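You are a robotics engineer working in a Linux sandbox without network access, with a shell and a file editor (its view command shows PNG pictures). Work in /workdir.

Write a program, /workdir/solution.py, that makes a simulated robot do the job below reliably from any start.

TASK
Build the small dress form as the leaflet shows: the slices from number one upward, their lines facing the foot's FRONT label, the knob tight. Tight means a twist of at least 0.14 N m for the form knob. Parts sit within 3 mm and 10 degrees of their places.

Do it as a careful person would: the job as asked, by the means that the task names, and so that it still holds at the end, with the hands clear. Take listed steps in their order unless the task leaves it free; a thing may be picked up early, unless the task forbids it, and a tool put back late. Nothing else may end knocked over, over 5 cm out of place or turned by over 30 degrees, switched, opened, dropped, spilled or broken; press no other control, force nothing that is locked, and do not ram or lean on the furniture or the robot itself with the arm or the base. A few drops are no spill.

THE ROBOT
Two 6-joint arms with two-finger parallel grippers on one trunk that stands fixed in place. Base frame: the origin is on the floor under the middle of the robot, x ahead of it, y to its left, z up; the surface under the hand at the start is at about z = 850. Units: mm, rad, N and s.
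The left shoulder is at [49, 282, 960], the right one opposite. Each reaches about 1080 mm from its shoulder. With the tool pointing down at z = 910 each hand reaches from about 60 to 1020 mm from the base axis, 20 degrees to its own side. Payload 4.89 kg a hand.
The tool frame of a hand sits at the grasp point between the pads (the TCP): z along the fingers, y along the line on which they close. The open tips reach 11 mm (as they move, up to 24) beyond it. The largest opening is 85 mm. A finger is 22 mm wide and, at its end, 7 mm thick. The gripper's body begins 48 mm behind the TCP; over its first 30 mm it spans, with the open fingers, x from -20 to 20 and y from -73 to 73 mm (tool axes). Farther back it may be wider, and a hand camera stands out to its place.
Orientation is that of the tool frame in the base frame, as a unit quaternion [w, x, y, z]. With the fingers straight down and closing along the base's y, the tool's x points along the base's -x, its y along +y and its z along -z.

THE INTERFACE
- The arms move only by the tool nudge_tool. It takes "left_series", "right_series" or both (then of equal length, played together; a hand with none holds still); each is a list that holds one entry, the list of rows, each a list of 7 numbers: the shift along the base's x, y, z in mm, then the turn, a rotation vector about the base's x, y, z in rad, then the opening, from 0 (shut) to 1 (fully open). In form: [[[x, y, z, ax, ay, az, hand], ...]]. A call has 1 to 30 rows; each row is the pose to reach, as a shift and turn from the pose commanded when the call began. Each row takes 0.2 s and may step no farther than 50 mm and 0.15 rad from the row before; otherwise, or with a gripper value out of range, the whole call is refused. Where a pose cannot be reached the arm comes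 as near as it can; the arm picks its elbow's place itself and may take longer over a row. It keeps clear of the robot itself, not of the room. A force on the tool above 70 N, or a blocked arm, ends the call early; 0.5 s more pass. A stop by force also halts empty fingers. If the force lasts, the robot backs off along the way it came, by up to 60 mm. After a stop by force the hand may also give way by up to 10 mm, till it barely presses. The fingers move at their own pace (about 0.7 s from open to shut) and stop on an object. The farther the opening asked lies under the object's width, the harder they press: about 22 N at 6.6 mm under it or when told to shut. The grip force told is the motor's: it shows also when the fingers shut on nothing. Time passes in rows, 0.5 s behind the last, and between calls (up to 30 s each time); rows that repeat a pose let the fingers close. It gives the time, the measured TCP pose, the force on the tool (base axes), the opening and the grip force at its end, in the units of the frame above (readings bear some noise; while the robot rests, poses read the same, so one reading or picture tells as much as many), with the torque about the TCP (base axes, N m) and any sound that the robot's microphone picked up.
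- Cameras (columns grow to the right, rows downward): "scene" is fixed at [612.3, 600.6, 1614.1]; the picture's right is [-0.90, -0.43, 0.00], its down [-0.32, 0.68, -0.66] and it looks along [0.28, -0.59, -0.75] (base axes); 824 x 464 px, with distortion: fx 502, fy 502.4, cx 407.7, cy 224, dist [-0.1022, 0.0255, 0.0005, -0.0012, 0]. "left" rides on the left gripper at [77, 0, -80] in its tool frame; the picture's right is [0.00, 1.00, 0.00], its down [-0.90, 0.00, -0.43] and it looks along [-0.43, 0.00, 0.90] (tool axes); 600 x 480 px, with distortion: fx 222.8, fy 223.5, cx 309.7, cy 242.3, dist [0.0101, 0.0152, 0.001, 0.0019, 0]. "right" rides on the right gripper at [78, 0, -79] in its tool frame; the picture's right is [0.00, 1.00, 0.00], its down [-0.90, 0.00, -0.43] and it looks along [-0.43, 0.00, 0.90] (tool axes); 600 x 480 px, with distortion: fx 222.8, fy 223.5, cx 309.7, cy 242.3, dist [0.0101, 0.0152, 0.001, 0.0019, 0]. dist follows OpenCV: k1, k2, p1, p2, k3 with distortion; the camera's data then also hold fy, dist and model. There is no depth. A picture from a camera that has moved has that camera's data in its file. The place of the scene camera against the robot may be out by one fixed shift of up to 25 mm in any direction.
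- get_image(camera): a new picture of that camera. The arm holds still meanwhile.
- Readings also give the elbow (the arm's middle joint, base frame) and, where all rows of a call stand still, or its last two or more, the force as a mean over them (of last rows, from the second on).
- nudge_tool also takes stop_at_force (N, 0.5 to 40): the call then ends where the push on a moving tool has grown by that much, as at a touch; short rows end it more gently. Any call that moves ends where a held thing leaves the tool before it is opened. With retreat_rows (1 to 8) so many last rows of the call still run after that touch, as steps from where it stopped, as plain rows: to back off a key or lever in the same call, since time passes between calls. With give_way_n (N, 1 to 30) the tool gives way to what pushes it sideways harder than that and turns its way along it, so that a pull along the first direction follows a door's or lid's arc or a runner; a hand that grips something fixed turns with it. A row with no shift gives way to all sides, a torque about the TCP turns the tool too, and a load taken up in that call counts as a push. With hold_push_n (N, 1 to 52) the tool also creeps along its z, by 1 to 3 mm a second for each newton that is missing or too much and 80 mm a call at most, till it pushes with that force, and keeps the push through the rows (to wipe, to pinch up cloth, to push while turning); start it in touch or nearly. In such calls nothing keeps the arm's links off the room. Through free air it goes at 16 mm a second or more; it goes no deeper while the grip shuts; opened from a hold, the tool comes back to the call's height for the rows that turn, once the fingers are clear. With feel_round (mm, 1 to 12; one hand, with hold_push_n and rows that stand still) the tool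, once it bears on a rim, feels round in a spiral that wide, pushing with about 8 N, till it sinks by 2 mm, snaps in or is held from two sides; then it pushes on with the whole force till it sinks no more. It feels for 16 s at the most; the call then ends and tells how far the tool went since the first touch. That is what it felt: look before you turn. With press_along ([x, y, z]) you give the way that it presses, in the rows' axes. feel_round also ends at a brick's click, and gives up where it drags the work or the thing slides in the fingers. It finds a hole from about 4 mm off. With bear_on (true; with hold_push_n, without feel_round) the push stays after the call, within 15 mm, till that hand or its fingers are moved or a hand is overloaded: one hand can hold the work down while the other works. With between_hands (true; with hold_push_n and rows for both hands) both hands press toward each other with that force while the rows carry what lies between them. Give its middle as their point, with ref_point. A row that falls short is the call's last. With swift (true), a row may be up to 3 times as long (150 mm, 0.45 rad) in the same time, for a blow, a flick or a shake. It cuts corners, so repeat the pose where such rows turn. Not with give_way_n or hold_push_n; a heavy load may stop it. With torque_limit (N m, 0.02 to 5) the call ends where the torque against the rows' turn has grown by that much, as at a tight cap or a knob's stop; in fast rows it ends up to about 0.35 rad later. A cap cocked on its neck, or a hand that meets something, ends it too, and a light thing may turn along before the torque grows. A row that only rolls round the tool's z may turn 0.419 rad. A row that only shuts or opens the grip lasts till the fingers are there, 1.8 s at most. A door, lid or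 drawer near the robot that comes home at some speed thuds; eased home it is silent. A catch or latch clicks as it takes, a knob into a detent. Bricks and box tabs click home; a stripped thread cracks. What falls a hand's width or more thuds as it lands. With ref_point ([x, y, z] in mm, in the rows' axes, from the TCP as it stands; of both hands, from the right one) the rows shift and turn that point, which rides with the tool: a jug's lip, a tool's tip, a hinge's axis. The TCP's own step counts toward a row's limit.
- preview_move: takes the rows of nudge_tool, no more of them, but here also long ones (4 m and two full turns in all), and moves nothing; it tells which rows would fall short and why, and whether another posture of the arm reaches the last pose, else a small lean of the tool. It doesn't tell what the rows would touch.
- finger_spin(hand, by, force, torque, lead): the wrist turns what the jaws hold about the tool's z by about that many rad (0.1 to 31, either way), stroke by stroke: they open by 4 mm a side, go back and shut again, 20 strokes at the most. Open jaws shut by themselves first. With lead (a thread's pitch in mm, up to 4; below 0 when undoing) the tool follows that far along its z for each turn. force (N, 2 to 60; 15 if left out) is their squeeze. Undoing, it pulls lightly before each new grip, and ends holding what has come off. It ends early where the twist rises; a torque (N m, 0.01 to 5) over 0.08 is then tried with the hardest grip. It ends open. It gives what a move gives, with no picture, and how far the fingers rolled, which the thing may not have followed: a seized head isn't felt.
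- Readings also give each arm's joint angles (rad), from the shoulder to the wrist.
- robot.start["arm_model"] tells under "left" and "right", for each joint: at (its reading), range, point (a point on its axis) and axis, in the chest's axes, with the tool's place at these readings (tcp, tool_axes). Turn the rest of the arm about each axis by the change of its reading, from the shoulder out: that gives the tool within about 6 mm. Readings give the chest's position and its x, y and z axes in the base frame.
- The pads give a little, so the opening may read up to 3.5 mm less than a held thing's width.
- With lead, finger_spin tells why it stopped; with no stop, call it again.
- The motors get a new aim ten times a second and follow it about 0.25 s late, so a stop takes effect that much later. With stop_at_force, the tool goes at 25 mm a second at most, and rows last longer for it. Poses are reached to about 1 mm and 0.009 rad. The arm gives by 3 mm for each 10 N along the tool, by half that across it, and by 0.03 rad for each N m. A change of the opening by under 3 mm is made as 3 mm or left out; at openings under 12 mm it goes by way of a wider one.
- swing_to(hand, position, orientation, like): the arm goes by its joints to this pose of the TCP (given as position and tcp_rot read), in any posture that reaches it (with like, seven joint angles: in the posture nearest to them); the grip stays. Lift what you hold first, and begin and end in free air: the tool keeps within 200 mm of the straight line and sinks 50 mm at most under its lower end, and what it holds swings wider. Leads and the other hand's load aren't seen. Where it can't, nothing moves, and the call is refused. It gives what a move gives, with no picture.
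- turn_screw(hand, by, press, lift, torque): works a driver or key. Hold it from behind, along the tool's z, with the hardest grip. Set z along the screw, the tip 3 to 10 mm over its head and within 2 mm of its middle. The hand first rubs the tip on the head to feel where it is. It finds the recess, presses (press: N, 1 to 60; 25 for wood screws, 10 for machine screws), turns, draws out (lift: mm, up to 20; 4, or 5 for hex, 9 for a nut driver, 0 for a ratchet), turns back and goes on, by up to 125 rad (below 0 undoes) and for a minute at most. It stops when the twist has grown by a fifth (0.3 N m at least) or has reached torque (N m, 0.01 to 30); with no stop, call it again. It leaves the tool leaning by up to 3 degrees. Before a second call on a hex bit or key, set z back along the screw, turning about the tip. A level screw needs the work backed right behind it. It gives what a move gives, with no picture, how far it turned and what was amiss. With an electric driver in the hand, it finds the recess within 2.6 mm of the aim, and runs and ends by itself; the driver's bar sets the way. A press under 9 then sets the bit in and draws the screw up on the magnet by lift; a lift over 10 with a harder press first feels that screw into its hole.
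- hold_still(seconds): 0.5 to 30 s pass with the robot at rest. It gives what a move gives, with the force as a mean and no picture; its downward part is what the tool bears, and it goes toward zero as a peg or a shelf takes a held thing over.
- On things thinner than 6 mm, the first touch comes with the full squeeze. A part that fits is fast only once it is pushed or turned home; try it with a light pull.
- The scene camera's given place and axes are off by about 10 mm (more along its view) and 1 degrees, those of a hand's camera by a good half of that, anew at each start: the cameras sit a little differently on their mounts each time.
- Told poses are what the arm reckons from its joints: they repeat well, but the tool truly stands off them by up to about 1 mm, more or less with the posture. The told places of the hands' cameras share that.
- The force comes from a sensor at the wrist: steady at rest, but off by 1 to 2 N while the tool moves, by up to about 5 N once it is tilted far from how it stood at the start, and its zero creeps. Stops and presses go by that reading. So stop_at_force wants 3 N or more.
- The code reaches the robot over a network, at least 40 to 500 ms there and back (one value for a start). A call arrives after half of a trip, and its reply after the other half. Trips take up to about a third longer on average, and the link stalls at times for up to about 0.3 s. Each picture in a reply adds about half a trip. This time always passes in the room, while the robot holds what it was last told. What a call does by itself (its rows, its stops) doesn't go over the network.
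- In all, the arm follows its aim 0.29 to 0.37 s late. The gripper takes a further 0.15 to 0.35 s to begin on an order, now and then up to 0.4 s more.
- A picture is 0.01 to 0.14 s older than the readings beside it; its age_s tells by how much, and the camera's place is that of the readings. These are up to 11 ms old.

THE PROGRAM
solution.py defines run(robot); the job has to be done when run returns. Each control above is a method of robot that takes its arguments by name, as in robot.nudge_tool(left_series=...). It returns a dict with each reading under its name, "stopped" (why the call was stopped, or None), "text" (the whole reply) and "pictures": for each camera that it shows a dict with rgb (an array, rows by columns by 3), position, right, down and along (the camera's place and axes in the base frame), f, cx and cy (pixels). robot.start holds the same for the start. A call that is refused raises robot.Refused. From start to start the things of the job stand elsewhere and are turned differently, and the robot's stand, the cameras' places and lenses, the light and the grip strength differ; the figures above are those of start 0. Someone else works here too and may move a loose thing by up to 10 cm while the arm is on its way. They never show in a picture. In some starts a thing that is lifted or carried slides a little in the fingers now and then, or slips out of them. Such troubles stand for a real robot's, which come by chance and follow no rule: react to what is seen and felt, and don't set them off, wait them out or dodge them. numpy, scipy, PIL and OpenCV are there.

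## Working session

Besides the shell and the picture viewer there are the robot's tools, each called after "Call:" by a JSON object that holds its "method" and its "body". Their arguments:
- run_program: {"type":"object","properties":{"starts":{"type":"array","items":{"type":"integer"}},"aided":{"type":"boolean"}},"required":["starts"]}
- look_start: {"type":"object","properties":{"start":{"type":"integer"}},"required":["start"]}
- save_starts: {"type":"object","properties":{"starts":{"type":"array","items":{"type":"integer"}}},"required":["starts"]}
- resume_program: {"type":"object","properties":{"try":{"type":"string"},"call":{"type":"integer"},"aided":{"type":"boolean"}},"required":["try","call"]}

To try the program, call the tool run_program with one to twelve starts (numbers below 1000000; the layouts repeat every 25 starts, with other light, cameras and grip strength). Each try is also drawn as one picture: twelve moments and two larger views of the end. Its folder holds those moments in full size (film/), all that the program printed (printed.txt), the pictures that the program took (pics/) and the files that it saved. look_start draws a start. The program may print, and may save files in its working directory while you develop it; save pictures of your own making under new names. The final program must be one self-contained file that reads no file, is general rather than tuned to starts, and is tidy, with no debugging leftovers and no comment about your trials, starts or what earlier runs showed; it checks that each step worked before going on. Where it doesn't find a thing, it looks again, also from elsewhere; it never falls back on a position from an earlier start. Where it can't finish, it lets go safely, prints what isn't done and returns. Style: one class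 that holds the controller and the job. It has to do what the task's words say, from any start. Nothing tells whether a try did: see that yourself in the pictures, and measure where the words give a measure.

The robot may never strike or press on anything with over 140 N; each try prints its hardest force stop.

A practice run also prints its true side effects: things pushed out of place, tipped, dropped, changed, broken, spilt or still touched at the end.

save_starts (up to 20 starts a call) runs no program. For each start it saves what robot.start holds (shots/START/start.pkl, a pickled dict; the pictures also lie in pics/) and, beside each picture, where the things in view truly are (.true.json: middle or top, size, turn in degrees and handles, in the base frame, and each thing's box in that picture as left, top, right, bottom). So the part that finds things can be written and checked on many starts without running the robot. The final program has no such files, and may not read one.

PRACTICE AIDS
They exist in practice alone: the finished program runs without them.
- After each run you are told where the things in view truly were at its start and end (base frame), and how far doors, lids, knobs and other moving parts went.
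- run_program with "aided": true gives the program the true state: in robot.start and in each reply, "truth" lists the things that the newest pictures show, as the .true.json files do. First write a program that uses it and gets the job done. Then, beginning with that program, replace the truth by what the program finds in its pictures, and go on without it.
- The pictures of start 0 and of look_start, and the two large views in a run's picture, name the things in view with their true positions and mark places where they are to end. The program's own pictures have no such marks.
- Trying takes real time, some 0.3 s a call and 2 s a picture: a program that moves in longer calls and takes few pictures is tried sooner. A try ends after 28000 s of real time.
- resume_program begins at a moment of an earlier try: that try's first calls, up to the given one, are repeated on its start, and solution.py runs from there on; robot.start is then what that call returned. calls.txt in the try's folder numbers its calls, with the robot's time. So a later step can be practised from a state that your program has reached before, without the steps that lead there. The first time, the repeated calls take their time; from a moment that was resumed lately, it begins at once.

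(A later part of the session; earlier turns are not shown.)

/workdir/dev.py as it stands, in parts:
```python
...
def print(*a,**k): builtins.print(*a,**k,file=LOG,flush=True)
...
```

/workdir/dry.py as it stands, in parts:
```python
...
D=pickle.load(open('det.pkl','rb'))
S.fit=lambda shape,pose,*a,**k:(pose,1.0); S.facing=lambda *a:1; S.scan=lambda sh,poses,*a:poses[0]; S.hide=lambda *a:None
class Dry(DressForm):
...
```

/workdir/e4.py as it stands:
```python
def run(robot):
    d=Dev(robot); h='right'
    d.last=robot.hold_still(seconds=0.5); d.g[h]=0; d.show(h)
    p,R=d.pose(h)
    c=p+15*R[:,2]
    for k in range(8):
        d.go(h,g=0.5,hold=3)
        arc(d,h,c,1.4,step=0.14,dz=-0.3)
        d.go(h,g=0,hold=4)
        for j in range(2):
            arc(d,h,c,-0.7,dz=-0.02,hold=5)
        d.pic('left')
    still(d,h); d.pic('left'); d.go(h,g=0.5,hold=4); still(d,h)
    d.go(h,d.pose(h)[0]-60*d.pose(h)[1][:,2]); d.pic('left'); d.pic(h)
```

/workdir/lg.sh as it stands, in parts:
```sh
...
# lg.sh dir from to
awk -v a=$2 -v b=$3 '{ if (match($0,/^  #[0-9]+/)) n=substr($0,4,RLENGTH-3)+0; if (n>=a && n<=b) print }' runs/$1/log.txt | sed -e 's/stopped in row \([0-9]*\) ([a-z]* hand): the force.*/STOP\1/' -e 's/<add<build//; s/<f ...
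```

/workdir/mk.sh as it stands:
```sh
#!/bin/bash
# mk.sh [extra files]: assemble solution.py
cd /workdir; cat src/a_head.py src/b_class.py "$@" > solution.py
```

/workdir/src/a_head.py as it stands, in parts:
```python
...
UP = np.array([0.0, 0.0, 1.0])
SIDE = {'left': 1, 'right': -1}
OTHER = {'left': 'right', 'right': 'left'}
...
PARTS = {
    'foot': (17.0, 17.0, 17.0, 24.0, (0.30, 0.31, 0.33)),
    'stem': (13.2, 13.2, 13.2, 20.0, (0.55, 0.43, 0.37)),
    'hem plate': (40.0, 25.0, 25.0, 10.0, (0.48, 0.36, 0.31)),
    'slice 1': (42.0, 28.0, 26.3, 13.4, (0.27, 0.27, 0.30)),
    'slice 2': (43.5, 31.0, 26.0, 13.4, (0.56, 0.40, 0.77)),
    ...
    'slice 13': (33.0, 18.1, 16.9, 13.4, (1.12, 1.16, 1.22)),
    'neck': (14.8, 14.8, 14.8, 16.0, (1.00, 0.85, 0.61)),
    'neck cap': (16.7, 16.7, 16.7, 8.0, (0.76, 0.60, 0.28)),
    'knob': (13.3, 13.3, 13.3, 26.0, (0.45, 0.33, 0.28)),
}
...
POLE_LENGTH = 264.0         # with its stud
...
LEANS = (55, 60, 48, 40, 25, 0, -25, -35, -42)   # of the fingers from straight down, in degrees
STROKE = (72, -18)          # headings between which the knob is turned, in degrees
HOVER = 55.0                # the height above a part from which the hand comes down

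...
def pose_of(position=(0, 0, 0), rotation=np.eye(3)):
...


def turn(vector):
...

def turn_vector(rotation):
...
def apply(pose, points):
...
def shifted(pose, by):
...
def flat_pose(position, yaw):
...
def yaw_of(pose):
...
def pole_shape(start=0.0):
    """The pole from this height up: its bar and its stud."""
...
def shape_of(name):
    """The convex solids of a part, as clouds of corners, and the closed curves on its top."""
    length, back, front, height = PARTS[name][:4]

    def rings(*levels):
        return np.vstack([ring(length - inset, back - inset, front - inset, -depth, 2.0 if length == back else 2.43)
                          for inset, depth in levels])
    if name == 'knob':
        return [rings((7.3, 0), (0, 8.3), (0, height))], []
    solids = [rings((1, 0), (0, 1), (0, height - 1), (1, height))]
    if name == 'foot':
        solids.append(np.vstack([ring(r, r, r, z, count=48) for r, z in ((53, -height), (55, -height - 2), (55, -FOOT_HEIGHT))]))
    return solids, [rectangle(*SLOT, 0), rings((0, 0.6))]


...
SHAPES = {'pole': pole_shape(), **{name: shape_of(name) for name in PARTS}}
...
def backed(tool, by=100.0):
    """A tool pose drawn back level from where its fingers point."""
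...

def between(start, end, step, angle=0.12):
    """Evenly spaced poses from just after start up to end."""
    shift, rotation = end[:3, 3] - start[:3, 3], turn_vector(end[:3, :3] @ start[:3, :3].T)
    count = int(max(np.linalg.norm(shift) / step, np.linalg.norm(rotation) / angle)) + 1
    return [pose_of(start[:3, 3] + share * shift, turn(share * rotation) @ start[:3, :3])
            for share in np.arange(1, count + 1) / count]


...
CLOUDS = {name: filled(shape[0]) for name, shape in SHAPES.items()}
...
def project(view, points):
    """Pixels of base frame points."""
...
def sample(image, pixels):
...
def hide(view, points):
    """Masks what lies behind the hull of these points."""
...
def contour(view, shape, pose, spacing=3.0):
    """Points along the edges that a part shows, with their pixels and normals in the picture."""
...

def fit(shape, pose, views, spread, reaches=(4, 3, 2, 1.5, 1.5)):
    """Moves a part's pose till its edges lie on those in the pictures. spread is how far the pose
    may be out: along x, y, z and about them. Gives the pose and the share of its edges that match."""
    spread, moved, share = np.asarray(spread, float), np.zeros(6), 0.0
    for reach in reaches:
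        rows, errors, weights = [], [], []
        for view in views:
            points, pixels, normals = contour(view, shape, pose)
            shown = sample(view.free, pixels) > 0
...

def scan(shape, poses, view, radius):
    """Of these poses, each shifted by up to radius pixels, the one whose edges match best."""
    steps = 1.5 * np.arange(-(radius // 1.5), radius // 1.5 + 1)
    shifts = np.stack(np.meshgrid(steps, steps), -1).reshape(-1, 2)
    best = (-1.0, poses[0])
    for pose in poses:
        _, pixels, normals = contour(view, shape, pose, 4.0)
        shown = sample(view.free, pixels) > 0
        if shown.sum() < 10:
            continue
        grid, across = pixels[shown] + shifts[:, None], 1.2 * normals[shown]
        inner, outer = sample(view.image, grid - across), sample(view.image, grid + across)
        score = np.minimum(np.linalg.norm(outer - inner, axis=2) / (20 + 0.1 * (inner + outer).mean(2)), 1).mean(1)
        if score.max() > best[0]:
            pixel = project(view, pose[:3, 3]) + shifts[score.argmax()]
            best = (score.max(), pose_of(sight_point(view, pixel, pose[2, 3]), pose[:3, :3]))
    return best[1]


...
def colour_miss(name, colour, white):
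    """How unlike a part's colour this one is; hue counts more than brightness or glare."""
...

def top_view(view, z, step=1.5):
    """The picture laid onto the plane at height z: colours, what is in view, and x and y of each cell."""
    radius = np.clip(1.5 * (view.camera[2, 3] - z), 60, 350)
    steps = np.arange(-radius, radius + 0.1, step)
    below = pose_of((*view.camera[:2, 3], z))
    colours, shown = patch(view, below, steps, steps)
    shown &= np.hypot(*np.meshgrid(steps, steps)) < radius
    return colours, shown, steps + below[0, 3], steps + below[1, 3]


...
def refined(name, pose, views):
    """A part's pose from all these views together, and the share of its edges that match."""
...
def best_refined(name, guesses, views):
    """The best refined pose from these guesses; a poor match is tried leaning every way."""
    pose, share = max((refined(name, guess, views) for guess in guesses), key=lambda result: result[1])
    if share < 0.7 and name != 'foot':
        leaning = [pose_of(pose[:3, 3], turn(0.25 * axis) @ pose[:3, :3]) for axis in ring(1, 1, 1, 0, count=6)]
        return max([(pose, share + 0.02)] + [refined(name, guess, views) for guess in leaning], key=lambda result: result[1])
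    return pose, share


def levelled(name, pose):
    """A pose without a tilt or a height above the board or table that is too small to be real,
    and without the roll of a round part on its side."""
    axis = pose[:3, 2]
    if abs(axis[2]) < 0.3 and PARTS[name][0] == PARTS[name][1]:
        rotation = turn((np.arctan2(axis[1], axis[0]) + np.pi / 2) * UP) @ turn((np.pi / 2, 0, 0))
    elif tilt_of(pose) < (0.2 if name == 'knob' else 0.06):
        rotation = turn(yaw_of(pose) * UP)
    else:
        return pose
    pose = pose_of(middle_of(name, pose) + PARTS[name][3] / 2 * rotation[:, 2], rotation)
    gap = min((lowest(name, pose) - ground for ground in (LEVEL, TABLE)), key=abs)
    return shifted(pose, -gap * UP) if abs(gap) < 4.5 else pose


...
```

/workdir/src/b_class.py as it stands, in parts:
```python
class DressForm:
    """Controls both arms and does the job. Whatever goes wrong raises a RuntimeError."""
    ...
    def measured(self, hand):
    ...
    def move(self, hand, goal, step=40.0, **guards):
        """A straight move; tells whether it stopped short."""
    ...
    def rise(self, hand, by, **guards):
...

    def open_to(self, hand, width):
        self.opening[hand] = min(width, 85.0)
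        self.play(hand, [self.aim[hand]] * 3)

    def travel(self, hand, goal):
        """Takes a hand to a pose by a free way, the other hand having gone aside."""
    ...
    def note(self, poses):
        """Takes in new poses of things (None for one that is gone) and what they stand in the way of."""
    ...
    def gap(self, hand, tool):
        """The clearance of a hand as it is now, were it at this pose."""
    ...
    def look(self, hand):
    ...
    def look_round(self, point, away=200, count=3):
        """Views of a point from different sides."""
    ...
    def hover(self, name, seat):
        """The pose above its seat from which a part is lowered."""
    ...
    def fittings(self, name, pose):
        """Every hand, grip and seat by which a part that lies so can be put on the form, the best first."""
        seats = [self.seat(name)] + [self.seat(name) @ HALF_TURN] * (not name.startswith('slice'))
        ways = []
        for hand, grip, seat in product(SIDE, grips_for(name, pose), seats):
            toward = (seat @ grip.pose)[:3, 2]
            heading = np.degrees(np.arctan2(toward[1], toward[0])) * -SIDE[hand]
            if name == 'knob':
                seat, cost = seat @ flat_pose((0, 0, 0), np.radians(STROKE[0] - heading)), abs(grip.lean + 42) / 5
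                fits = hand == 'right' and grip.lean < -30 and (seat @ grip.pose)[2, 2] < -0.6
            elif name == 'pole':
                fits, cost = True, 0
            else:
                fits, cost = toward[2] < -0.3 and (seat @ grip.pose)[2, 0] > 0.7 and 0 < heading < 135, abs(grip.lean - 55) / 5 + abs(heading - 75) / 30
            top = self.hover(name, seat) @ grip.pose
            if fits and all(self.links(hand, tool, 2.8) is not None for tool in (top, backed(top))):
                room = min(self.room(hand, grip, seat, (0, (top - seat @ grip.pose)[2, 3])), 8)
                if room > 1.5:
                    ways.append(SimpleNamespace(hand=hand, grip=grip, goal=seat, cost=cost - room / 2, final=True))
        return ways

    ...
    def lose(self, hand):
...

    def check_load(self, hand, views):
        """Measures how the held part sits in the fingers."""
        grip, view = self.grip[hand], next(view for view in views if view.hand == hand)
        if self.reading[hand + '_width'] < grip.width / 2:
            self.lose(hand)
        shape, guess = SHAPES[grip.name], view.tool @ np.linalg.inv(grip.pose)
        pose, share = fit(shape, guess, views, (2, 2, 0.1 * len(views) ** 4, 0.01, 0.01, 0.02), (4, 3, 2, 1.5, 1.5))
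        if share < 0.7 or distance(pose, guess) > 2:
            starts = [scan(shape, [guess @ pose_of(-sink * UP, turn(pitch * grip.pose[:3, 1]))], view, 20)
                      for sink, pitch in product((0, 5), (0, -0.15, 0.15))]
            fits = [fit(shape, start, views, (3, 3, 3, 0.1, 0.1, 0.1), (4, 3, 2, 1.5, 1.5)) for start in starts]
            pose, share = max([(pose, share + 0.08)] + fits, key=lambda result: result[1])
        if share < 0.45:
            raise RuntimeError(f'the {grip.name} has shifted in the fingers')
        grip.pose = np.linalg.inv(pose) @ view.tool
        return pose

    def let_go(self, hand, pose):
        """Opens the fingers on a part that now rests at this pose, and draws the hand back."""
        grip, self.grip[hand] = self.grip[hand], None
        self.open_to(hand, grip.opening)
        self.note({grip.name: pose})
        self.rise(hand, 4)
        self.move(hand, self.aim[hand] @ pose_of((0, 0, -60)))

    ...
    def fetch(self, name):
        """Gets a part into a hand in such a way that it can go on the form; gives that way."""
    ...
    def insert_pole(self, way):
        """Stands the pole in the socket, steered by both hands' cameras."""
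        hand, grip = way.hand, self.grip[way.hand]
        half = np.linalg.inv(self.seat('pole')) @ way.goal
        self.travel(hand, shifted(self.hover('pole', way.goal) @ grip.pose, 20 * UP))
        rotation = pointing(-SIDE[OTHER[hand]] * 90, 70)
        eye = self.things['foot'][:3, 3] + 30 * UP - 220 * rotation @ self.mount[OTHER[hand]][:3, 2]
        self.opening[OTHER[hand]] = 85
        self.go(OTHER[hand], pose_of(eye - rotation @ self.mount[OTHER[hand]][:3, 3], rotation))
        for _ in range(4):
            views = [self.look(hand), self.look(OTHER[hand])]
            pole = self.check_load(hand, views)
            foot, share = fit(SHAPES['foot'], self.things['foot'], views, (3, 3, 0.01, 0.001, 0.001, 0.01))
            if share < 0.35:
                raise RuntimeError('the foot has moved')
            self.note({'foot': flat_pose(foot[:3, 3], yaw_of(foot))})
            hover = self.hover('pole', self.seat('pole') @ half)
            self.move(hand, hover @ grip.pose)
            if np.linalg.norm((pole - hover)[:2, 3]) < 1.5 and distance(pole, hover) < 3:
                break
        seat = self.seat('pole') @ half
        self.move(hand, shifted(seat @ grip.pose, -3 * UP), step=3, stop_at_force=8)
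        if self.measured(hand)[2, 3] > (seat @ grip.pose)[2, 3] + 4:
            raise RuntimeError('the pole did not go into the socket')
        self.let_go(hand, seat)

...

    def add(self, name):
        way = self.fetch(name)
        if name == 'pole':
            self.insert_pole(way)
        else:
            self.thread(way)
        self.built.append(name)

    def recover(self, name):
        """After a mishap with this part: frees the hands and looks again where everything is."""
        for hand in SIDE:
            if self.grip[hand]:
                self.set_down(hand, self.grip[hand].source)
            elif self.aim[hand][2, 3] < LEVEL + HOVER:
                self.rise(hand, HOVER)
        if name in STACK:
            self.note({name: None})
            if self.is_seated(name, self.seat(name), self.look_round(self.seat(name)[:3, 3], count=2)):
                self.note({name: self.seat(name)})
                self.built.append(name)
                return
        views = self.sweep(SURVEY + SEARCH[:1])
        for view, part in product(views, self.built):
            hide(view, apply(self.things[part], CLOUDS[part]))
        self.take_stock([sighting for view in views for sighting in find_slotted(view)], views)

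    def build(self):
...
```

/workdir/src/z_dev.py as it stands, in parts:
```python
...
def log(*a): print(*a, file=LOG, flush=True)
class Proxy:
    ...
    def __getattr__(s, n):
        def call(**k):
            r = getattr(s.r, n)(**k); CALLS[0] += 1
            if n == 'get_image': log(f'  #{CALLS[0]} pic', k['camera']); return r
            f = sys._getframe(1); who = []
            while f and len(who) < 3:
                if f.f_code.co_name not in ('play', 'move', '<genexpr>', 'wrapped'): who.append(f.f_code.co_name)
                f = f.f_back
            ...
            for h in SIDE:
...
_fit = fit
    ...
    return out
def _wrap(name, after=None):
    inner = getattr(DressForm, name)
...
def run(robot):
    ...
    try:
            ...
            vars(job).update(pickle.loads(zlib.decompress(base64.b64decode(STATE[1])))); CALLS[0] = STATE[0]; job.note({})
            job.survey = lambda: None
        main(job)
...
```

```bash
cd /workdir && python3 - <<'E'
s=open('src/a_head.py').read()
def sub(a,b,new):
    global s
    i=s.index(a); j=s.index(b,i) if b else len(s)
    s=s[:i]+new+s[j:]
s=s.replace(", 13.4, (",", 12.85, (").replace("(14.8, 14.8, 14.8, 16.0","(14.5, 14.5, 14.5, 16.0").replace("(16.7, 16.7, 16.7, 8.0","(16.6, 16.6, 16.6, 9.0").replace("(13.3, 13.3, 13.3, 26.0","(13.2, 13.2, 13.2, 25.0")
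s=s.replace("rings((7.3, 0), (0, 8.3), (0, height))","rings((7.2, 0), (0, 7.6), (0, height))")
s=s.replace("if abs(gap) < 4.5 else pose","if abs(gap) < 1.5 else pose")
s=s.replace("def between(start, end",'''def swung(pose, point, angle):
    """A pose turned about the upright through a point."""
    return flat_pose(point, angle) @ shifted(pose, -np.asarray(point))


def between(start, end''')
s=s.replace("def scan(shape, poses, view, radius):",'''def best_of(fits):
    return max(fits, key=lambda result: result[1])


def scan(shape, poses, view, radius):''')
s=s.replace("pose, share = max((refined(name, guess, views) for guess in guesses), key=lambda result: result[1])","pose, share = best_of(refined(name, guess, views) for guess in guesses)")
s=s.replace("return max([(pose, share + 0.02)] + [refined(name, guess, views) for guess in leaning], key=lambda result: result[1])","return best_of([(pose, share + 0.02)] + [refined(name, guess, views) for guess in leaning])")
s=s.replace("def top_view(view, z",'''def likeness(name, pose, views):
    """How well the outline and the colour of a part at about this pose match the views."""
    pose, share = fit(SHAPES[name], pose, views, (1.5, 1.5, 0.05, 0.005, 0.005, 0.05), (3, 2, 1.5))
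    misses = []
    for view in views:
        pixels = project(view, apply(pose, 0.8 * SHAPES[name][1][1]))
        colours = sample(view.image, pixels)[sample(view.free, pixels) > 0]
        misses.append(colour_miss(name, np.median(colours, axis=0), view.white) if len(colours) else 0.3)
    return share - np.mean(misses)


def top_view(view, z''')
open('src/a_head.py','w').write(s)

s=open('src/b_class.py').read()
sub("    def check_load(","    def let_go(",'''    def check_load(self, hand, views):
        """Measures how the held part sits in the fingers; it may have slid or tipped in them."""
        grip, view = self.grip[hand], next(view for view in views if view.hand == hand)
        if self.reading[hand + '_width'] < grip.width / 2:
            self.lose(hand)
        shape, guess = SHAPES[grip.name], view.tool @ np.linalg.inv(grip.pose)
        pose, share = fit(shape, guess, views, (2, 2, 0.1 * len(views) ** 4, 0.004, 0.004, 0.02))
        for pitches, play, enough in (([0], 0.004, 0.85), ((-0.4, -0.2, 0.2, 0.4), 0.1, 0.6)):
            if share < enough:
                starts = [scan(shape, [guess @ pose_of(-sink * UP, turn(pitch * grip.pose[:3, 1]))], view, 25)
                          for sink, pitch in product((0, 5), pitches)]
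                fits = [fit(shape, start, views, (3, 3, 3, play, play, 0.04)) for start in starts]
                pose, share = best_of([(pose, share + 0.06)] + fits)
        if share < 0.5:
            raise RuntimeError(f'the {grip.name} has shifted in the fingers')
        grip.pose = np.linalg.inv(pose) @ view.tool
        return pose

''')
sub("        for _ in range(4):\n            views = [self.look(hand), self.look(OTHER[hand])]","    def add(self, name):",'''        for feel in FEELS:
            views = [self.look(hand), self.look(OTHER[hand])]
            pole = self.check_load(hand, views)
            for view in views:
                hide(view, apply(pole, CLOUDS['pole']))
            foot, share = fit(SHAPES['foot'], self.things['foot'], views, (3, 3, 0.01, 0.001, 0.001, 0.01))
            if share < 0.35:
                raise RuntimeError('the foot has moved')
            self.note({'foot': flat_pose(foot[:3, 3], yaw_of(foot))})
            seat = self.seat('pole') @ half
            entry = self.hover('pole', seat) @ pose_of((*feel, 0)) @ grip.pose
            self.move(hand, entry)
            self.trim(hand)
            if not self.rise(hand, -20, step=3, stop_at_force=5):
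                self.lower(hand, seat)
                return self.let_go(hand, seat)
            self.move(hand, entry)
        raise RuntimeError('the pole would not go into the socket')

    def lower(self, hand, seat):
        """Lowers the held part along the pole's axis till it bears on its seat."""
        goal = seat @ self.grip[hand].pose
        if self.aim[hand][2, 3] > goal[2, 3] + 6:
            self.move(hand, shifted(goal, 5 * UP), stop_at_force=12)
        self.move(hand, shifted(goal, -4 * UP), step=1.5, stop_at_force=5)

    def check_pole(self, views):
        """Measures where the top of the pole is; the pole has some play in its socket."""
        upright, last = self.seat('pole'), self.built[-1]
        height = self.seat(last)[2, 3] - upright[2, 3]
        shape = pole_shape(max(height, 120))
        if height > 190:
            shape = [own + [points + height * UP for points in part] for own, part in zip(shape, SHAPES[last])]
        guesses = [upright @ pose_of(rotation=turn((x, y, 0))) for x, y in product((-0.012, 0, 0.012), repeat=2)]
        pose, share = best_of(fit(shape, guess, views, (0.5, 0.5, 0.01, 0.01, 0.01, 0.02), (3, 2, 1.5, 1.5)) for guess in guesses)
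        if share < 0.35:
            raise RuntimeError('the form has moved')
        self.note({'pole': pose})
        return apply(pose, (POLE_LENGTH - 8) * UP)

    def sight_top(self, hand, hover):
        """Looks at the top of the pole and at the held part from two sides, ending before the pose
        from which the part is lowered. Gives that pose, put right over the pole's top."""
        front, views = backed(hover @ self.grip[hand].pose), []
        asides = [swung(front, hover[:3, 3], SIDE[hand] * angle) for angle in (1.1, -1.1, 0.7, -0.7)]
        for tool in [tool for tool in asides if self.gap(hand, tool) > 10][:1] + [front]:
            self.travel(hand, tool)
            views.append(self.look(hand))
            hide(views[-1], apply(self.check_load(hand, views[-1:]), CLOUDS[self.grip[hand].name]))
        return shifted(hover, np.append((self.check_pole(views) - hover[:3, 3])[:2], 0))

    def thread(self, way):
        """Puts the held part over the pole and lowers it to its seat."""
        hand, grip, name, seat = way.hand, self.grip[way.hand], way.grip.name, way.goal
        for feel in FEELS:
            entry = self.sight_top(hand, self.hover(name, seat)) @ pose_of((*feel, 0)) @ grip.pose
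            self.move(hand, backed(entry, PARTS[name][0] + 12))
            if not self.move(hand, entry, stop_at_force=4):
                if not self.rise(hand, -23, step=3, stop_at_force=5):
                    break
                self.move(hand, entry)
            self.move(hand, backed(self.aim[hand]))
        else:
            raise RuntimeError(f'the {name} would not go over the pole')
        self.lower(hand, seat)
        self.let_go(hand, seat)
        if not self.is_seated(name, [self.look(hand)]):
            raise RuntimeError(f'the {name} is not on its seat')

    def is_seated(self, name, views):
        """Whether the views show this part, and not the one before it, on top of what is built."""
        before = self.built[-1] if len(self.built) > 1 else 'foot'
        for view in views:
            hide(view, apply(self.things['pole'], np.vstack(pole_shape(self.seat(name)[2, 3] - self.seat('pole')[2, 3])[0])))
        return likeness(name, self.seat(name), views) > max(likeness(before, self.things[before], views), 0.2)

''')
s=s.replace("self.is_seated(name, self.seat(name), self.look_round(","self.is_seated(name, self.look_round(")
s=s.replace("    def open_to(self, hand, width):",'''    def trim(self, hand):
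        """Takes out most of the small error with which a pose is reached."""
        goal = self.aim[hand]
        for _ in range(3):
            error = (goal - self.measured(hand))[:3, 3] * (1, 1, 0)
            if np.linalg.norm(error) < 0.3:
                break
            self.move(hand, shifted(self.aim[hand], 0.8 * error))

    def open_to(self, hand, width):''')
s=s.replace("        self.travel(hand, shifted(self.hover('pole', way.goal) @ grip.pose, 20 * UP))","        self.travel(hand, shifted(self.hover('pole', way.goal) @ grip.pose, 5 * UP))")
open('src/b_class.py','w').write(s)
s=open('src/a_head.py').read()
s=s.replace("HOVER = 55.0 ","FEELS = ((0, 0), (0, 0), (1.5, 0), (-1.5, 0), (0, 1.5), (0, -1.5))     # offsets for tries at a fit\nHOVER = 55.0 ")
open('src/a_head.py','w').write(s)
s=open('src/z_dev.py').read()
sub("def fit(shape, pose, views","def _wrap(",'''def crop(shape, pose, views, label):
    for v in views:
        px = contour(v, shape, pose)[1]; ok = sample(v.free, px) > 0; q = px[ok] if ok.any() else px
        c = (q.min(0) + q.max(0)) / 2; z = min(5, 200 / (np.ptp(q, axis=0).max() + 20))
        M = np.array([[z, 0, 100 - z * c[0]], [0, z, 100 - z * c[1]]])
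        im = cv2.warpAffine(v.image, M, (200, 200), flags=cv2.INTER_CUBIC).clip(0, 255).astype(np.uint8)
        for p in q: im[tuple(np.clip((M @ [*p, 1]).round().astype(int), 0, 199)[::-1])] = (0, 255, 0)
        cv2.putText(im, f'{CALLS[0]} {label}', (2, 12), 0, 0.45, (255, 0, 0), 1); CROPS.append(im)
FITS = []
def fit(shape, pose, views, *a, **k):
    out = _fit(shape, pose, views, *a, **k); who = sys._getframe(1).f_code.co_name
    FITS.append((out, shape, views)); del FITS[:-40]
    if who in ('pick', 'insert_pole', 'centre_form'):
        log(f'    fit {who} {out[1]:.2f} at', out[0][:3, 3], 'moved', out[0][:3, 3] - pose[:3, 3]); crop(shape, out[0], views, f'{who[-4:]} {out[1]:.2f}')
    return out
def _told(who, pose):
    for out, shape, views in FITS:
        if out[0] is pose: crop(shape, pose, views, f'{who} {out[1]:.2f}'); return round(float(out[1]), 2)
_load, _pole, _like = DressForm.check_load, DressForm.check_pole, likeness
def _l(s, hand, views):
    guess = next(v for v in views if v.hand == hand).tool @ np.linalg.inv(s.grip[hand].pose)
    try: p = _load(s, hand, views)
    except RuntimeError:
        if s.grip[hand]: crop(SHAPES[s.grip[hand].name], guess, views, 'LOAD?')
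        raise
    log('    load', _told('load', p), p[:3, 3], 'moved', (p - guess)[:3, 3], 'turn', np.degrees(turn_vector(p[:3, :3] @ guess[:3, :3].T))); return p
def _p(s, views):
    t = _pole(s, views); log('    top', _told('top', s.things['pole']), t, 'off', (t - s.things['foot'][:3, 3])[:2]); return t
def likeness(name, pose, views):
    r = _like(name, pose, views); log(f'    like {name} {r:.2f}', FITS[-1][0][0][:3, 3]); return r
DressForm.check_load, DressForm.check_pole = _l, _p
''')
s=s.replace("'<genexpr>', 'wrapped')","'<genexpr>', 'wrapped', '_l', '_p')")
open('src/z_dev.py','w').write(s)
E
./mk.sh; sed -i 's/S.hide=lambda \*a:None/S.hide=lambda *a:None; S.likeness=lambda n,p,v:p[2,3]/' dry.py; OMP_NUM_THREADS=1 python3 dry.py 0 4; python3 st.py runs/021_start0/state_483.pkl > src/state.py; cat > src/x1.py <<'E'
def main(job):
    n=job.things['neck']; job.note({'neck':shifted(n,(870-n[2,3])*UP)})
    job.note({k:job.seat(k) for k in job.built[1:]})
    job.build()
    pickle.dump({k: v for k, v in vars(job).items() if k not in ('robot', 'reading', 'obstacles')}, open(f'state_{CALLS[0]}.pkl', 'wb'))
E
./mk.sh src/z_dev.py src/state.py src/x1.py
```

```text
0 16s 362c views16 pole:r30 (route 4 1s) hem plate:l48n (route 2 1s) s4:l0> s6:l25> neck:r55 neck cap:l55 (route 2 1s) knob:r-42 views9
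4 10s 344c views16 pole:r30 stem:l0> hem plate:l55 neck:r55 neck cap:l55 knob:r-42 views10
```

Call:
{"method": "resume_program", "body": {"try": "021_start0", "call": 483}}

```text
start 0: the program ran to its end; ended at 1067 s after 0 calls; force stops 0; side effects: none; picture: runs/022_start0/film.png
truly, at the start (base frame, mm): form pole middle [729.0, -86.0, 875.0], turned 0.0 degrees; form stem middle [1005.0, 30.0, 860.0], turned -168.0 degrees; hem plate middle [692.0, 99.0, 864.0], turned -180.0 degrees; black cork slice middle [821.0, -338.0, 865.0], turned -90.0 degrees; purple cork slice middle [911.0, 178.0, 865.0], turned -90.0 degrees; blue cork slice middle [822.0, -454.0, 865.0], turned -90.0 degrees; teal cork slice middle [908.0, 277.0, 865.0], turned 22.0 degrees; green cork slice middle [819.0, -222.0, 865.0], turned -90.0 degrees; yellow cork slice middle [713.0, 182.0, 865.0], turned 175.0 degrees; orange cork slice middle [730.0, -454.0, 865.0], turned -90.0 degrees; red cork slice middle [730.0, 294.0, 865.0], turned -90.0 degrees; pink cork slice middle [903.0, -454.0, 865.0], turned -90.0 degrees; beige cork slice middle [817.0, 178.0, 865.0], turned -90.0 degrees; grey cork slice middle [733.0, -321.0, 865.0], turned -76.0 degrees; cream cork slice middle [821.0, 294.0, 865.0], turned -90.0 degrees; white cork slice middle [908.0, -338.0, 865.0], turned -90.0 degrees
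truly, at the end (base frame, mm): form pole middle [855.0, -80.0, 1001.0], turned 92.0 degrees; form stem middle [855.0, -80.0, 903.0], turned 90.0 degrees; hem plate middle [855.0, -80.0, 918.0], turned 91.0 degrees; black cork slice middle [856.0, -80.0, 929.0], turned -88.0 degrees; purple cork slice middle [858.0, -80.0, 942.0], turned -89.0 degrees; blue cork slice middle [857.0, -80.0, 955.0], turned -88.0 degrees; teal cork slice middle [855.0, -80.0, 968.0], turned -89.0 degrees; green cork slice middle [854.0, -81.0, 981.0], turned -88.0 degrees; yellow cork slice middle [853.0, -80.0, 994.0], turned -88.0 degrees; orange cork slice middle [853.0, -80.0, 1007.0], turned -88.0 degrees; red cork slice middle [853.0, -80.0, 1019.0], turned -88.0 degrees; pink cork slice middle [850.0, -80.0, 1032.0], turned -88.0 degrees; beige cork slice middle [852.0, -80.0, 1045.0], turned -88.0 degrees; grey cork slice middle [855.0, -80.0, 1058.0], turned -88.0 degrees; cream cork slice middle [821.0, 294.0, 865.0], turned -90.0 degrees; white cork slice middle [908.0, -338.0, 865.0], turned -90.0 degrees
  ~~~~~~~~^^^^^^
  File "solution.py", line 1368, in wrapped
    pickle.dump({k: v for k, v in vars(self).items() if k not in ('robot', 'reading', 'obstacles')}, open(f'state_{CALLS[0]}.pkl', 'wb'))
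    ~~~~~~~~~~~^^^^^^^^^^^^^^^^^^^^^^^^^^^^^^^^^^^^^^^^^^^^^^^^^^^^^^^^^^^^^^^^^^^^^^^^^^^^^^^^^^^^^^^^^^^^^^^^^^^^^^^^^^^^^^^^^^^^^^^^^^
AttributeError: Can't get local object 'run.<locals>.<lambda>'

calls 483 real 0 built 14
```

```bash
cd /workdir; sed -i 's/job.survey = lambda: None/DressForm.survey = lambda s: None/' src/z_dev.py; ./mk.sh src/z_dev.py src/state.py src/x1.py
```

```text
(no output)
```

Call:
{"method": "resume_program", "body": {"try": "021_start0", "call": 483}}

```text
start 0: the program ran to its end; ended at 1369 s after 138 calls; force stops 0; side effects: none; picture: runs/023_start0/film.png
truly, at the start (base frame, mm): form pole middle [729.0, -86.0, 875.0], turned 0.0 degrees; form stem middle [1005.0, 30.0, 860.0], turned -168.0 degrees; hem plate middle [692.0, 99.0, 864.0], turned -180.0 degrees; black cork slice middle [821.0, -338.0, 865.0], turned -90.0 degrees; purple cork slice middle [911.0, 178.0, 865.0], turned -90.0 degrees; blue cork slice middle [822.0, -454.0, 865.0], turned -90.0 degrees; teal cork slice middle [908.0, 277.0, 865.0], turned 22.0 degrees; green cork slice middle [819.0, -222.0, 865.0], turned -90.0 degrees; yellow cork slice middle [713.0, 182.0, 865.0], turned 175.0 degrees; orange cork slice middle [730.0, -454.0, 865.0], turned -90.0 degrees; red cork slice middle [730.0, 294.0, 865.0], turned -90.0 degrees; pink cork slice middle [903.0, -454.0, 865.0], turned -90.0 degrees; beige cork slice middle [817.0, 178.0, 865.0], turned -90.0 degrees; grey cork slice middle [733.0, -321.0, 865.0], turned -76.0 degrees; cream cork slice middle [821.0, 294.0, 865.0], turned -90.0 degrees; white cork slice middle [908.0, -338.0, 865.0], turned -90.0 degrees
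truly, at the end (base frame, mm): form pole middle [855.0, -80.0, 1001.0], turned 92.0 degrees; hem plate middle [855.0, -80.0, 918.0], turned 91.0 degrees; black cork slice middle [856.0, -80.0, 929.0], turned -88.0 degrees; purple cork slice middle [858.0, -80.0, 942.0], turned -89.0 degrees; blue cork slice middle [857.0, -80.0, 955.0], turned -88.0 degrees; teal cork slice middle [855.0, -80.0, 968.0], turned -89.0 degrees; green cork slice middle [854.0, -80.0, 981.0], turned -88.0 degrees; yellow cork slice middle [853.0, -80.0, 994.0], turned -88.0 degrees; orange cork slice middle [853.0, -80.0, 1007.0], turned -88.0 degrees; red cork slice middle [853.0, -80.0, 1019.0], turned -88.0 degrees; pink cork slice middle [850.0, -80.0, 1032.0], turned -88.0 degrees; beige cork slice middle [851.0, -80.0, 1045.0], turned -88.0 degrees; grey cork slice middle [855.0, -80.0, 1058.0], turned -88.0 degrees; cream cork slice middle [856.0, -80.0, 1071.0], turned -88.0 degrees; white cork slice middle [856.0, -80.0, 1084.0], turned -88.0 degrees; form neck middle [855.0, -80.0, 1098.0], turned -88.0 degrees
the neck cap slipped out of the fingers
calls 621 real 389 built 18
```

```bash
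cd /workdir; grep -vE "^  #[0-9]+ (pic|[0-9]+s (go|open_to|pick|let_go|rise<let_go|rise<pick))" runs/023_start0/log.txt | sed -e 's/stopped in row \([0-9]*\) ([a-z]* hand): the force.*/STOP\1/' -e 's/<add<build//; s/ T \[[^]]*\]//; s/  */ /g' | cut -c1-150; grep -B3 -A3 "held thing" runs/023_start0/log.txt | cut -c1-300; ls runs/023_start0
```

```text
== add slice 12 #483 real 0s
 plan slice 12 left lean 55 open 58.0 final
 fit pick 1.00 at [820.1 293.5 872.1] moved [ 0.2 -0. -0. ]
 load 0.96 [ 785.9 -6.7 1151.1] moved [ 0.5 -0.2 -0. ] turn [-0. -0. 0.1]
 load 0.96 [ 850.1 19.6 1151. ] moved [0. 0.1 0. ] turn [ 0. 0. -0.3]
 top 0.76 [ 854.8 -81.3 1125. ] off [-0.1 -1.5]
 #495 1092s thread l [ 851.3 -14.8 1163.2] F [ 1.3 -2.3 0.1] w 41.6 
 #496 1095s thread l [ 854.3 -71.6 1163.2] F [ 1.2 -2. -0.3] w 41.6 
 #497 1098s rise<thread<add l [ 854.4 -71.6 1140.3] F [ 1.2 -2.1 0.4] w 41.6 
 #498 1101s lower<thread<add l [ 854.5 -70.8 1093.5] F [ 0.8 -2. 0.5] w 41.6 
 #499 1103s lower<thread<add l [ 854.5 -70.5 1089.4] F [ 1.1 -2.3 2.2] w 41.6 STOP8
 like slice 12 0.68 [ 853.8 -79.9 1077.2]
 like slice 11 0.40 [ 854.6 -79.9 1064.3]
== add slice 13 #503 real 63s
 plan slice 13 right lean 55 open 51.0 final
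 fit pick 0.99 at [ 908.2 -337.8 872.1] moved [-0.2 -0.1 0. ]
 load 0.9 [ 767.4 -128.9 1152.6] moved [-0.8 -0.3 0. ] turn [ 0.1 -0.1 -0.2]
 load 0.9 [ 858.8 -179.9 1152.2] moved [0.1 0. 0. ] turn [0.1 0. 0.1]
 top 0.55 [ 854.5 -79.4 1125. ] off [-0.4 0.4]
 #515 1133s thread r [ 857.4 -132.8 1163.5] F [-2.3 -0.8 -1.4] w 34.9 
 #516 1136s thread r [ 855.9 -87.8 1164. ] F [-2.3 -0.4 -1.4] w 34.9 
 #517 1139s rise<thread<add r [ 855.8 -87.9 1140.8] F [-2.1 -0.9 -1. ] w 34.9 
 #518 1142s lower<thread<add r [ 855.8 -88. 1107.4] F [-2.9 -0.6 -1.3] w 34.9 
 #519 1144s lower<thread<add r [ 856. -88.3 1103.2] F [-2.6 -0.4 -0.1] w 34.9 STOP7
 like slice 13 0.58 [ 855.5 -79.3 1090. ]
 like slice 12 0.30 [ 855.6 -81.2 1077.2]
== add neck #523 real 134s
 plan neck right lean 55 open 44.93790877391951 final
 fit pick 0.89 at [ 988.4 -365.4 870. ] moved [ 0. -0.4 0. ]
 load 0.82 [ 774.9 -140.1 1155.7] moved [-0.8 -0.5 -0. ] turn [ 0. -0. 0.1]
 load 0.9 [ 832.8 -177.9 1155.5] moved [ 0. -0. 0.] turn [0. 0. 0.2]
 top 0.64 [ 856.5 -78.6 1125. ] off [1.7 1.1]
 #538 1186s thread r [ 849. -113.4 1166.5] F [-2.1 -0.3 -0.9] w 28.8 
 #539 1189s thread r [ 855.2 -87.5 1167.3] F [-2.8 0.1 -1.4] w 28.8 
 #540 1192s rise<thread<add r [ 854.8 -87.7 1144.2] F [-2.8 0.1 -0.8] w 28.8 
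 #541 1194s lower<thread<add r [ 853. -88.2 1123.1] F [-2.2 -0.8 -1. ] w 28.8 
 #542 1196s lower<thread<add r [ 852.9 -88.7 1118.5] F [-2.6 0.1 0.4] w 28.8 STOP7
 like neck 0.83 [ 855.3 -79.1 1106. ]
 like slice 13 0.50 [ 855.5 -79.3 1090. ]
== add neck cap #546 real 214s
 plan neck cap left lean 55 open 49.128916251521645 final
 fit pick 0.84 at [994.2 142.6 857.7] moved [ 0.8 -1.3 0. ]
!! TROUBLE the neck cap slipped out of the fingers #554
== recover neck cap #554 real 228s
 like neck cap 0.04 [ 855.5 -79.4 1115. ]
 like neck 0.75 [ 854.8 -81.1 1106. ]
 stock 
 foot [854.9 -79.8 881. ] yaw -88 tilt 0 
 neck cap [992.2 143.9 854.5] yaw 86 tilt 0 
 knob [ 908.3 -249.8 871.5] yaw -1 tilt 0
== add neck cap #596 real 298s
 plan neck cap left lean 55 open 49.12891625152164 final
 fit pick 0.82 at [992.8 143.2 859. ] moved [ 0.6 -0.7 0. ]
 load 0.88 [ 754.7 -63.1 1150.7] moved [-0.6 0.5 3. ] turn [-0. -0. -0.7]
 load 0.82 [ 824.2 16.1 1150.4] moved [-0. 0.1 0. ] turn [-0. 0. 0.]
 top 0.77 [ 854.9 -81.5 1125. ] off [ 0.1 -1.8]
 #611 1349s thread l [ 841.5 -44.7 1160.5] F [ 1.5 -2.5 0.3] w 34.0 
 #612 1351s thread l [ 850.7 -71.3 1161.1] F [ 1.1 -1.7 0.2] w 34.0 
 #613 1354s rise<thread<add l [ 850.9 -71.5 1138.1] F [ 0.8 -2. 0.7] w 34.0 
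 #614 1356s lower<thread<add l [ 850.4 -69.4 1133.2] F [ 0.9 -2.2 0.7] w 34.0 
 #615 1357s lower<thread<add l [ 850.3 -69.4 1131.7] F [ 1.3 -2.6 2.5] w 34.0 STOP5
 like neck cap 0.55 [ 853.8 -80.3 1115. ]
 like neck -0.29 [ 855.9 -80. 1106. ]
  #550 1212s pick<fetch<add l [989.5 152.8 898.4] F [ 1.1 -2.   1.1] T [0.31, 0.09, -0.05] w 49.1 
  #551 1214s pick<fetch<add l [989.6 152.6 873.1] F [ 1.1 -2.1  1.1] T [0.26, 0.09, -0.04] w 49.1 
  #552 1216s open_to<pick<fetch l [989.6 152.5 873.3] F [ 1.1 -2.   1.2] T [0.29, 0.1, -0.03] w 33.6 
  #553 1218s rise<pick<fetch l [989.3 152.5 928.7] F [ 1.  -2.   0.3] T [0.21, 0.02, -0.05] w 0.0 stopped in row 4 (left hand): the held thing left the tool; the commanded pose is now the measured one
  #554 1220s open_to<lose<rise l [989.4 152.7 928.6] F [ 0.9 -1.9  0.2] T [0.19, 0.01, -0.02] w 49.1 
!! TROUBLE the neck cap slipped out of the fingers #554
== recover neck cap #554 real 228s
calls.txt
film
film.png
fits.png
log.txt
pics
printed.txt
solution.py
state_483.pkl
state_503.pkl
state_523.pkl
state_546.pkl
state_554.pkl
state_596.pkl
state_621.pkl
```

View /workdir/runs/023_start0/fits.png

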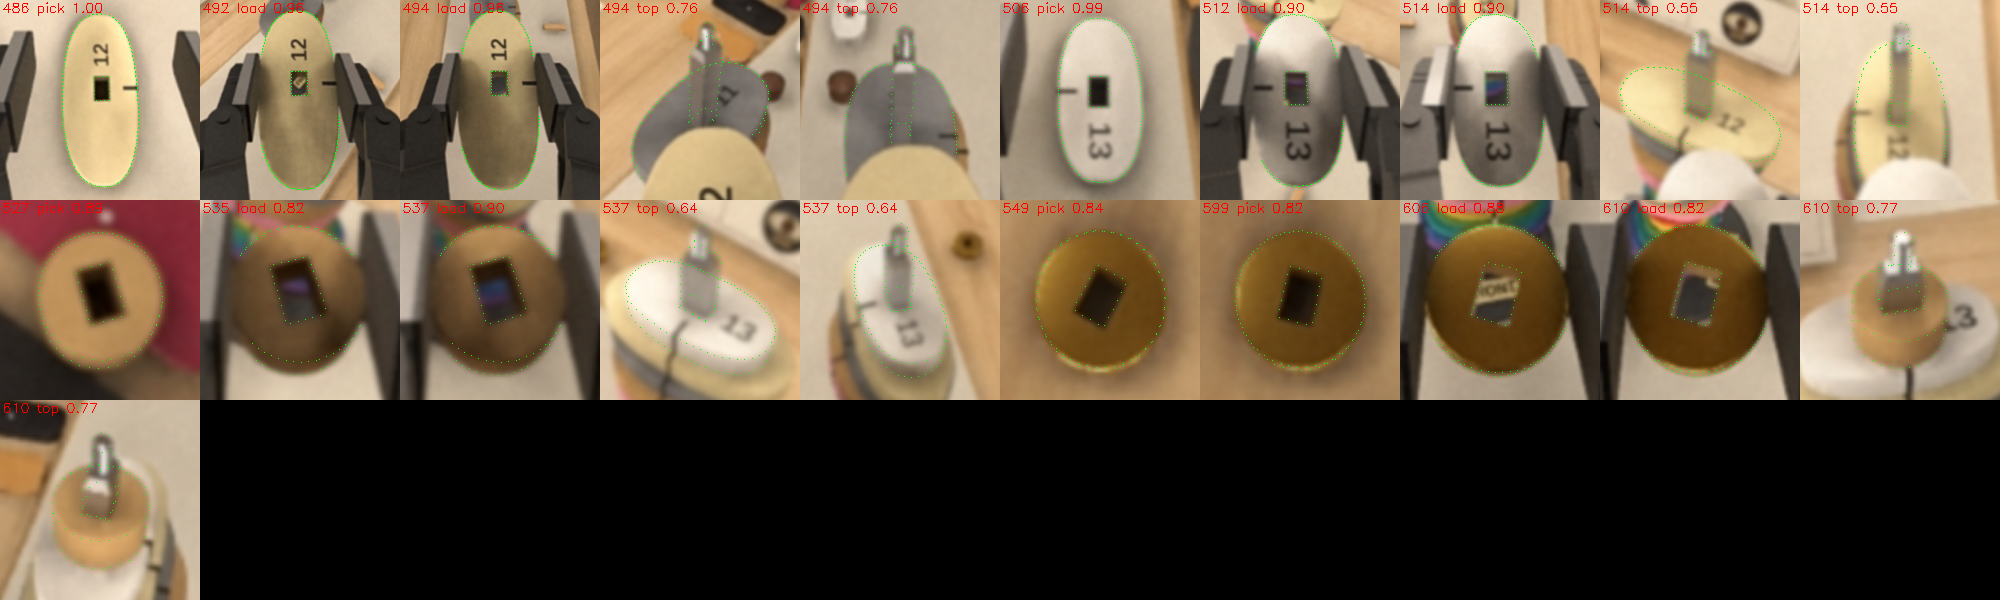

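```bash
cd /workdir && head -2 runs/023_start0/calls.txt; tail -2 runs/023_start0/calls.txt; ls runs/023_start0/film | tail -4; ls runs/023_start0/pics | tail -3; python3 - <<'E'
import cv2,glob,numpy as np
f=sorted(glob.glob('runs/023_start0/pics/*.png'))[-1]; im=cv2.imread(f)
a=cv2.resize(im[120:360,190:430],None,fx=3,fy=3,interpolation=cv2.INTER_CUBIC)
b=cv2.imread('runs/023_start0/film.png'); print(b.shape)
b=b[-b.shape[0]*2//5:]; b=cv2.resize(b,(int(b.shape[1]*720/b.shape[0]),720))
cv2.imwrite('pics/a.png',np.hstack([a,b[:,:1300]]))
E
grep -n "def \|stroke\|peck" e4.py | head -40
```

```text
1 2.6 s nudge_tool
2 5.4 s nudge_tool
620 1367.0 s nudge_tool
621 1368.4 s nudge_tool
08_1315s.png
09_1315s.png
10_1369s.png
11_1369s.png
667_left.png
676_left.json
676_left.png
(1000, 1280, 3)
1:def run(robot):
```

View /workdir/pics/a.png

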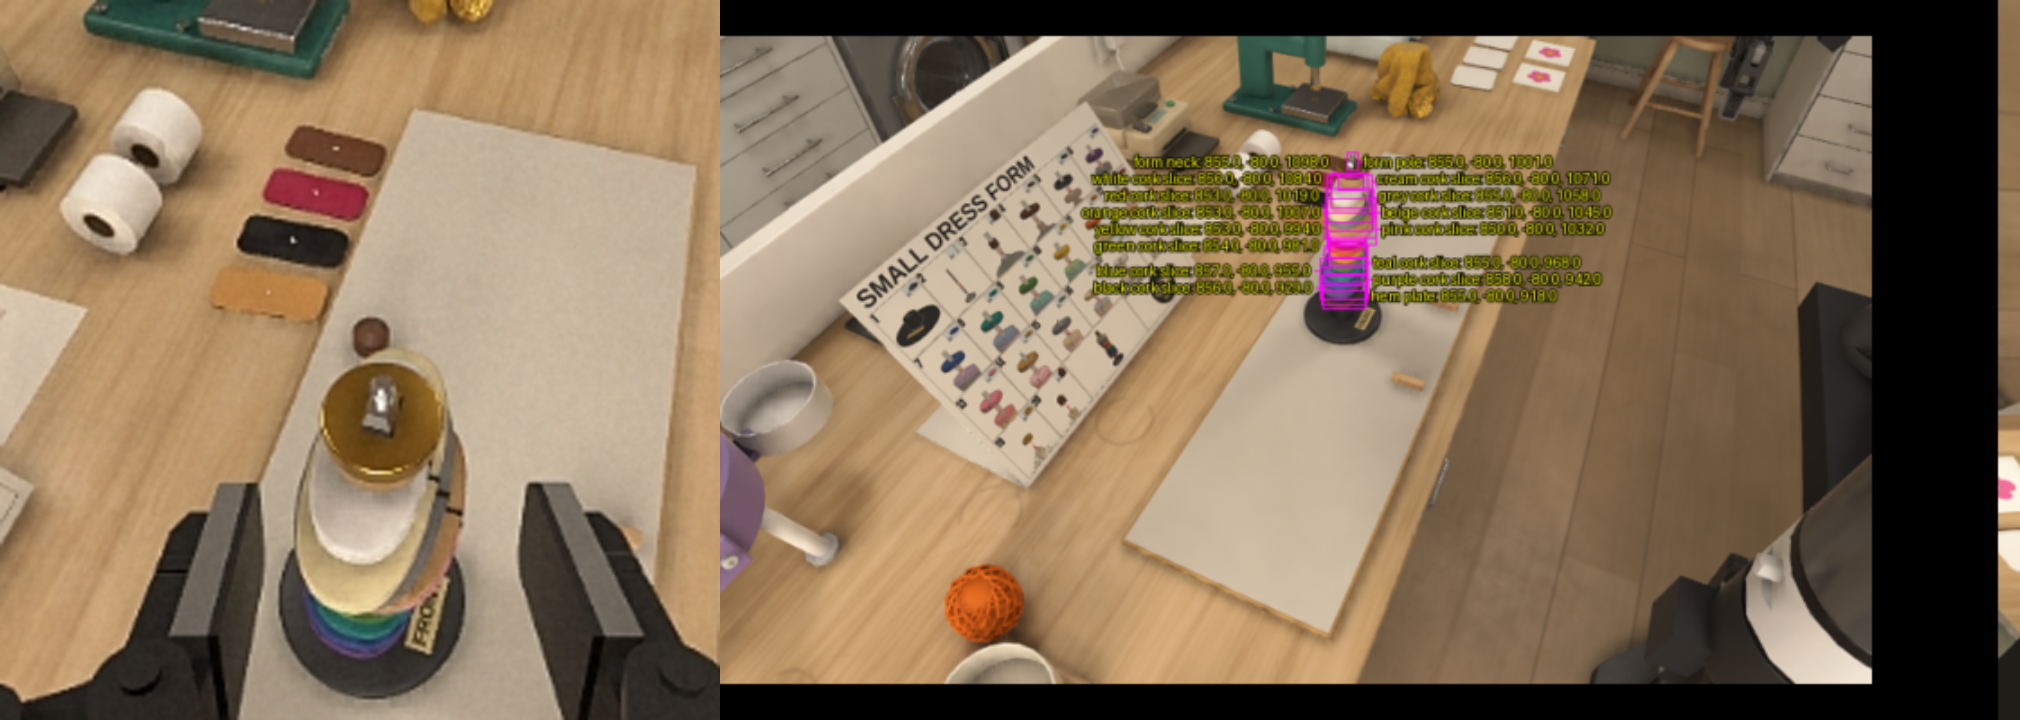

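```bash
cd /workdir && python3 - <<'E'
s=open('src/a_head.py').read()
s=s.replace("(16.6, 16.6, 16.6, 9.0","(16.9, 16.9, 16.9, 8.0").replace("'stem': (13.2, 13.2, 13.2,","'stem': (13.4, 13.4, 13.4,")
open('src/a_head.py','w').write(s)
s=open('src/b_class.py').read()
s=s.replace("(2, 2, 0.1 * len(views) ** 4, 0.004, 0.004, 0.02))","(0.2, 0.2, 0.2, 0.004, 0.004, 0.02))")
s=s.replace("    def add(self, name):",'''    def start_knob(self, way):
        """Sets the knob on the stud, over which it sinks a little once it is well centred."""
        hand, grip, views = way.hand, self.grip[way.hand], []
        hover = self.hover('knob', way.goal)
        for angle in (-STROKE, 0):
            self.travel(hand, swung(shifted(hover, 3 * UP) @ grip.pose, hover[:3, 3], angle))
            views.append(self.look(hand))
            hide(views[-1], apply(self.check_load(hand, views[-1:]), CLOUDS['knob']))
        entry = shifted(hover, np.append((self.check_pole(views) - hover[:3, 3])[:2], -3)) @ grip.pose
        for ahead, aside in ((0, 0), (1.2, 0), (-1.2, 0), (0, 1), (0, -1), (2.4, 0), (-2.4, 0), (1.2, 1), (-1.2, -1), (1.2, -1), (-1.2, 1)):
            self.move(hand, backed(entry, ahead) @ pose_of((0, aside, 0)))
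            self.trim(hand)
            self.rise(hand, -10, step=1, stop_at_force=4)
            if self.measured(hand)[2, 3] < entry[2, 3] - 5.5:
                return
            self.rise(hand, entry[2, 3] - self.aim[hand][2, 3])
        raise RuntimeError('the knob would not go onto the stud')

    def add(self, name):''')
s=s.replace("np.radians(STROKE[0] - heading)","np.radians(KNOB_HEADING - heading)")
open('src/b_class.py','w').write(s)
s=open('src/a_head.py').read()
s=s.replace("STROKE = (72, -18)          # headings between which the knob is turned, in degrees","KNOB_HEADING = 72           # of the fingers as they take the knob for a stroke, in degrees\nSTROKE = np.pi / 2")
open('src/a_head.py','w').write(s)
E
python3 st.py runs/023_start0/state_621.pkl > src/state.py; cat > src/x1.py <<'E'
def dump(job): pickle.dump({k: v for k, v in vars(job).items() if k not in ('robot', 'reading', 'obstacles')}, open(f'state_{CALLS[0]}.pkl', 'wb'))
def main(job):
    job.note({k:job.seat(k) for k in job.built[1:]})
    way=job.fetch('knob'); h=way.hand
    job.start_knob(way); grip=job.grip[h]; job.grip[h]=None
    knob=job.measured(h)@np.linalg.inv(grip.pose); axis=job.things['foot'][:3,3]
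    log('knob',knob[:3,3],'tcp in knob',grip.pose[:3,3])
    start=job.aim[h]
    def tz():
        T=np.array(job.reading[h+'_ft_torque']); R=job.measured(h)[:3,:3]; return np.round(np.r_[T@R,T[2]],2).tolist()
    def see():
        v=job.look(h); g=pose_of((*axis[:2],knob[2,3])); p,sh=fit(SHAPES['knob'],g,[v],(.2,.2,3,.004,.004,.01),(6,4,3,2,1.5)); crop(SHAPES['knob'],p,[v],'knob'); log('   KNOB',p[:3,3],round(sh,2)); return p
    for k in range(20):
        job.opening[h]=0
        poses=[start]+[swung(start,axis,-a) for a in np.linspace(0,STROKE,12)[1:]]
        job.play(h,poses+poses[-1:]*2,torque_limit=0.15); a=tz()
        end=job.aim[h]; job.open_to(h,40); b=tz()
        log('   STROKE',k,a,b)
        if k%4==0: knob=see()
        start=shifted(start,-0.25*UP)
        if k==0: start=shifted(start,np.append((axis-knob[:3,3])[:2],0))
        job.play(h,[swung(start,axis,-a) for a in np.linspace(STROKE,0,12)]+[start])
    job.kstart=start; job.knob=see()
    dump(job)
E
./mk.sh src/z_dev.py src/state.py src/x1.py
```

```text
(no output)
```

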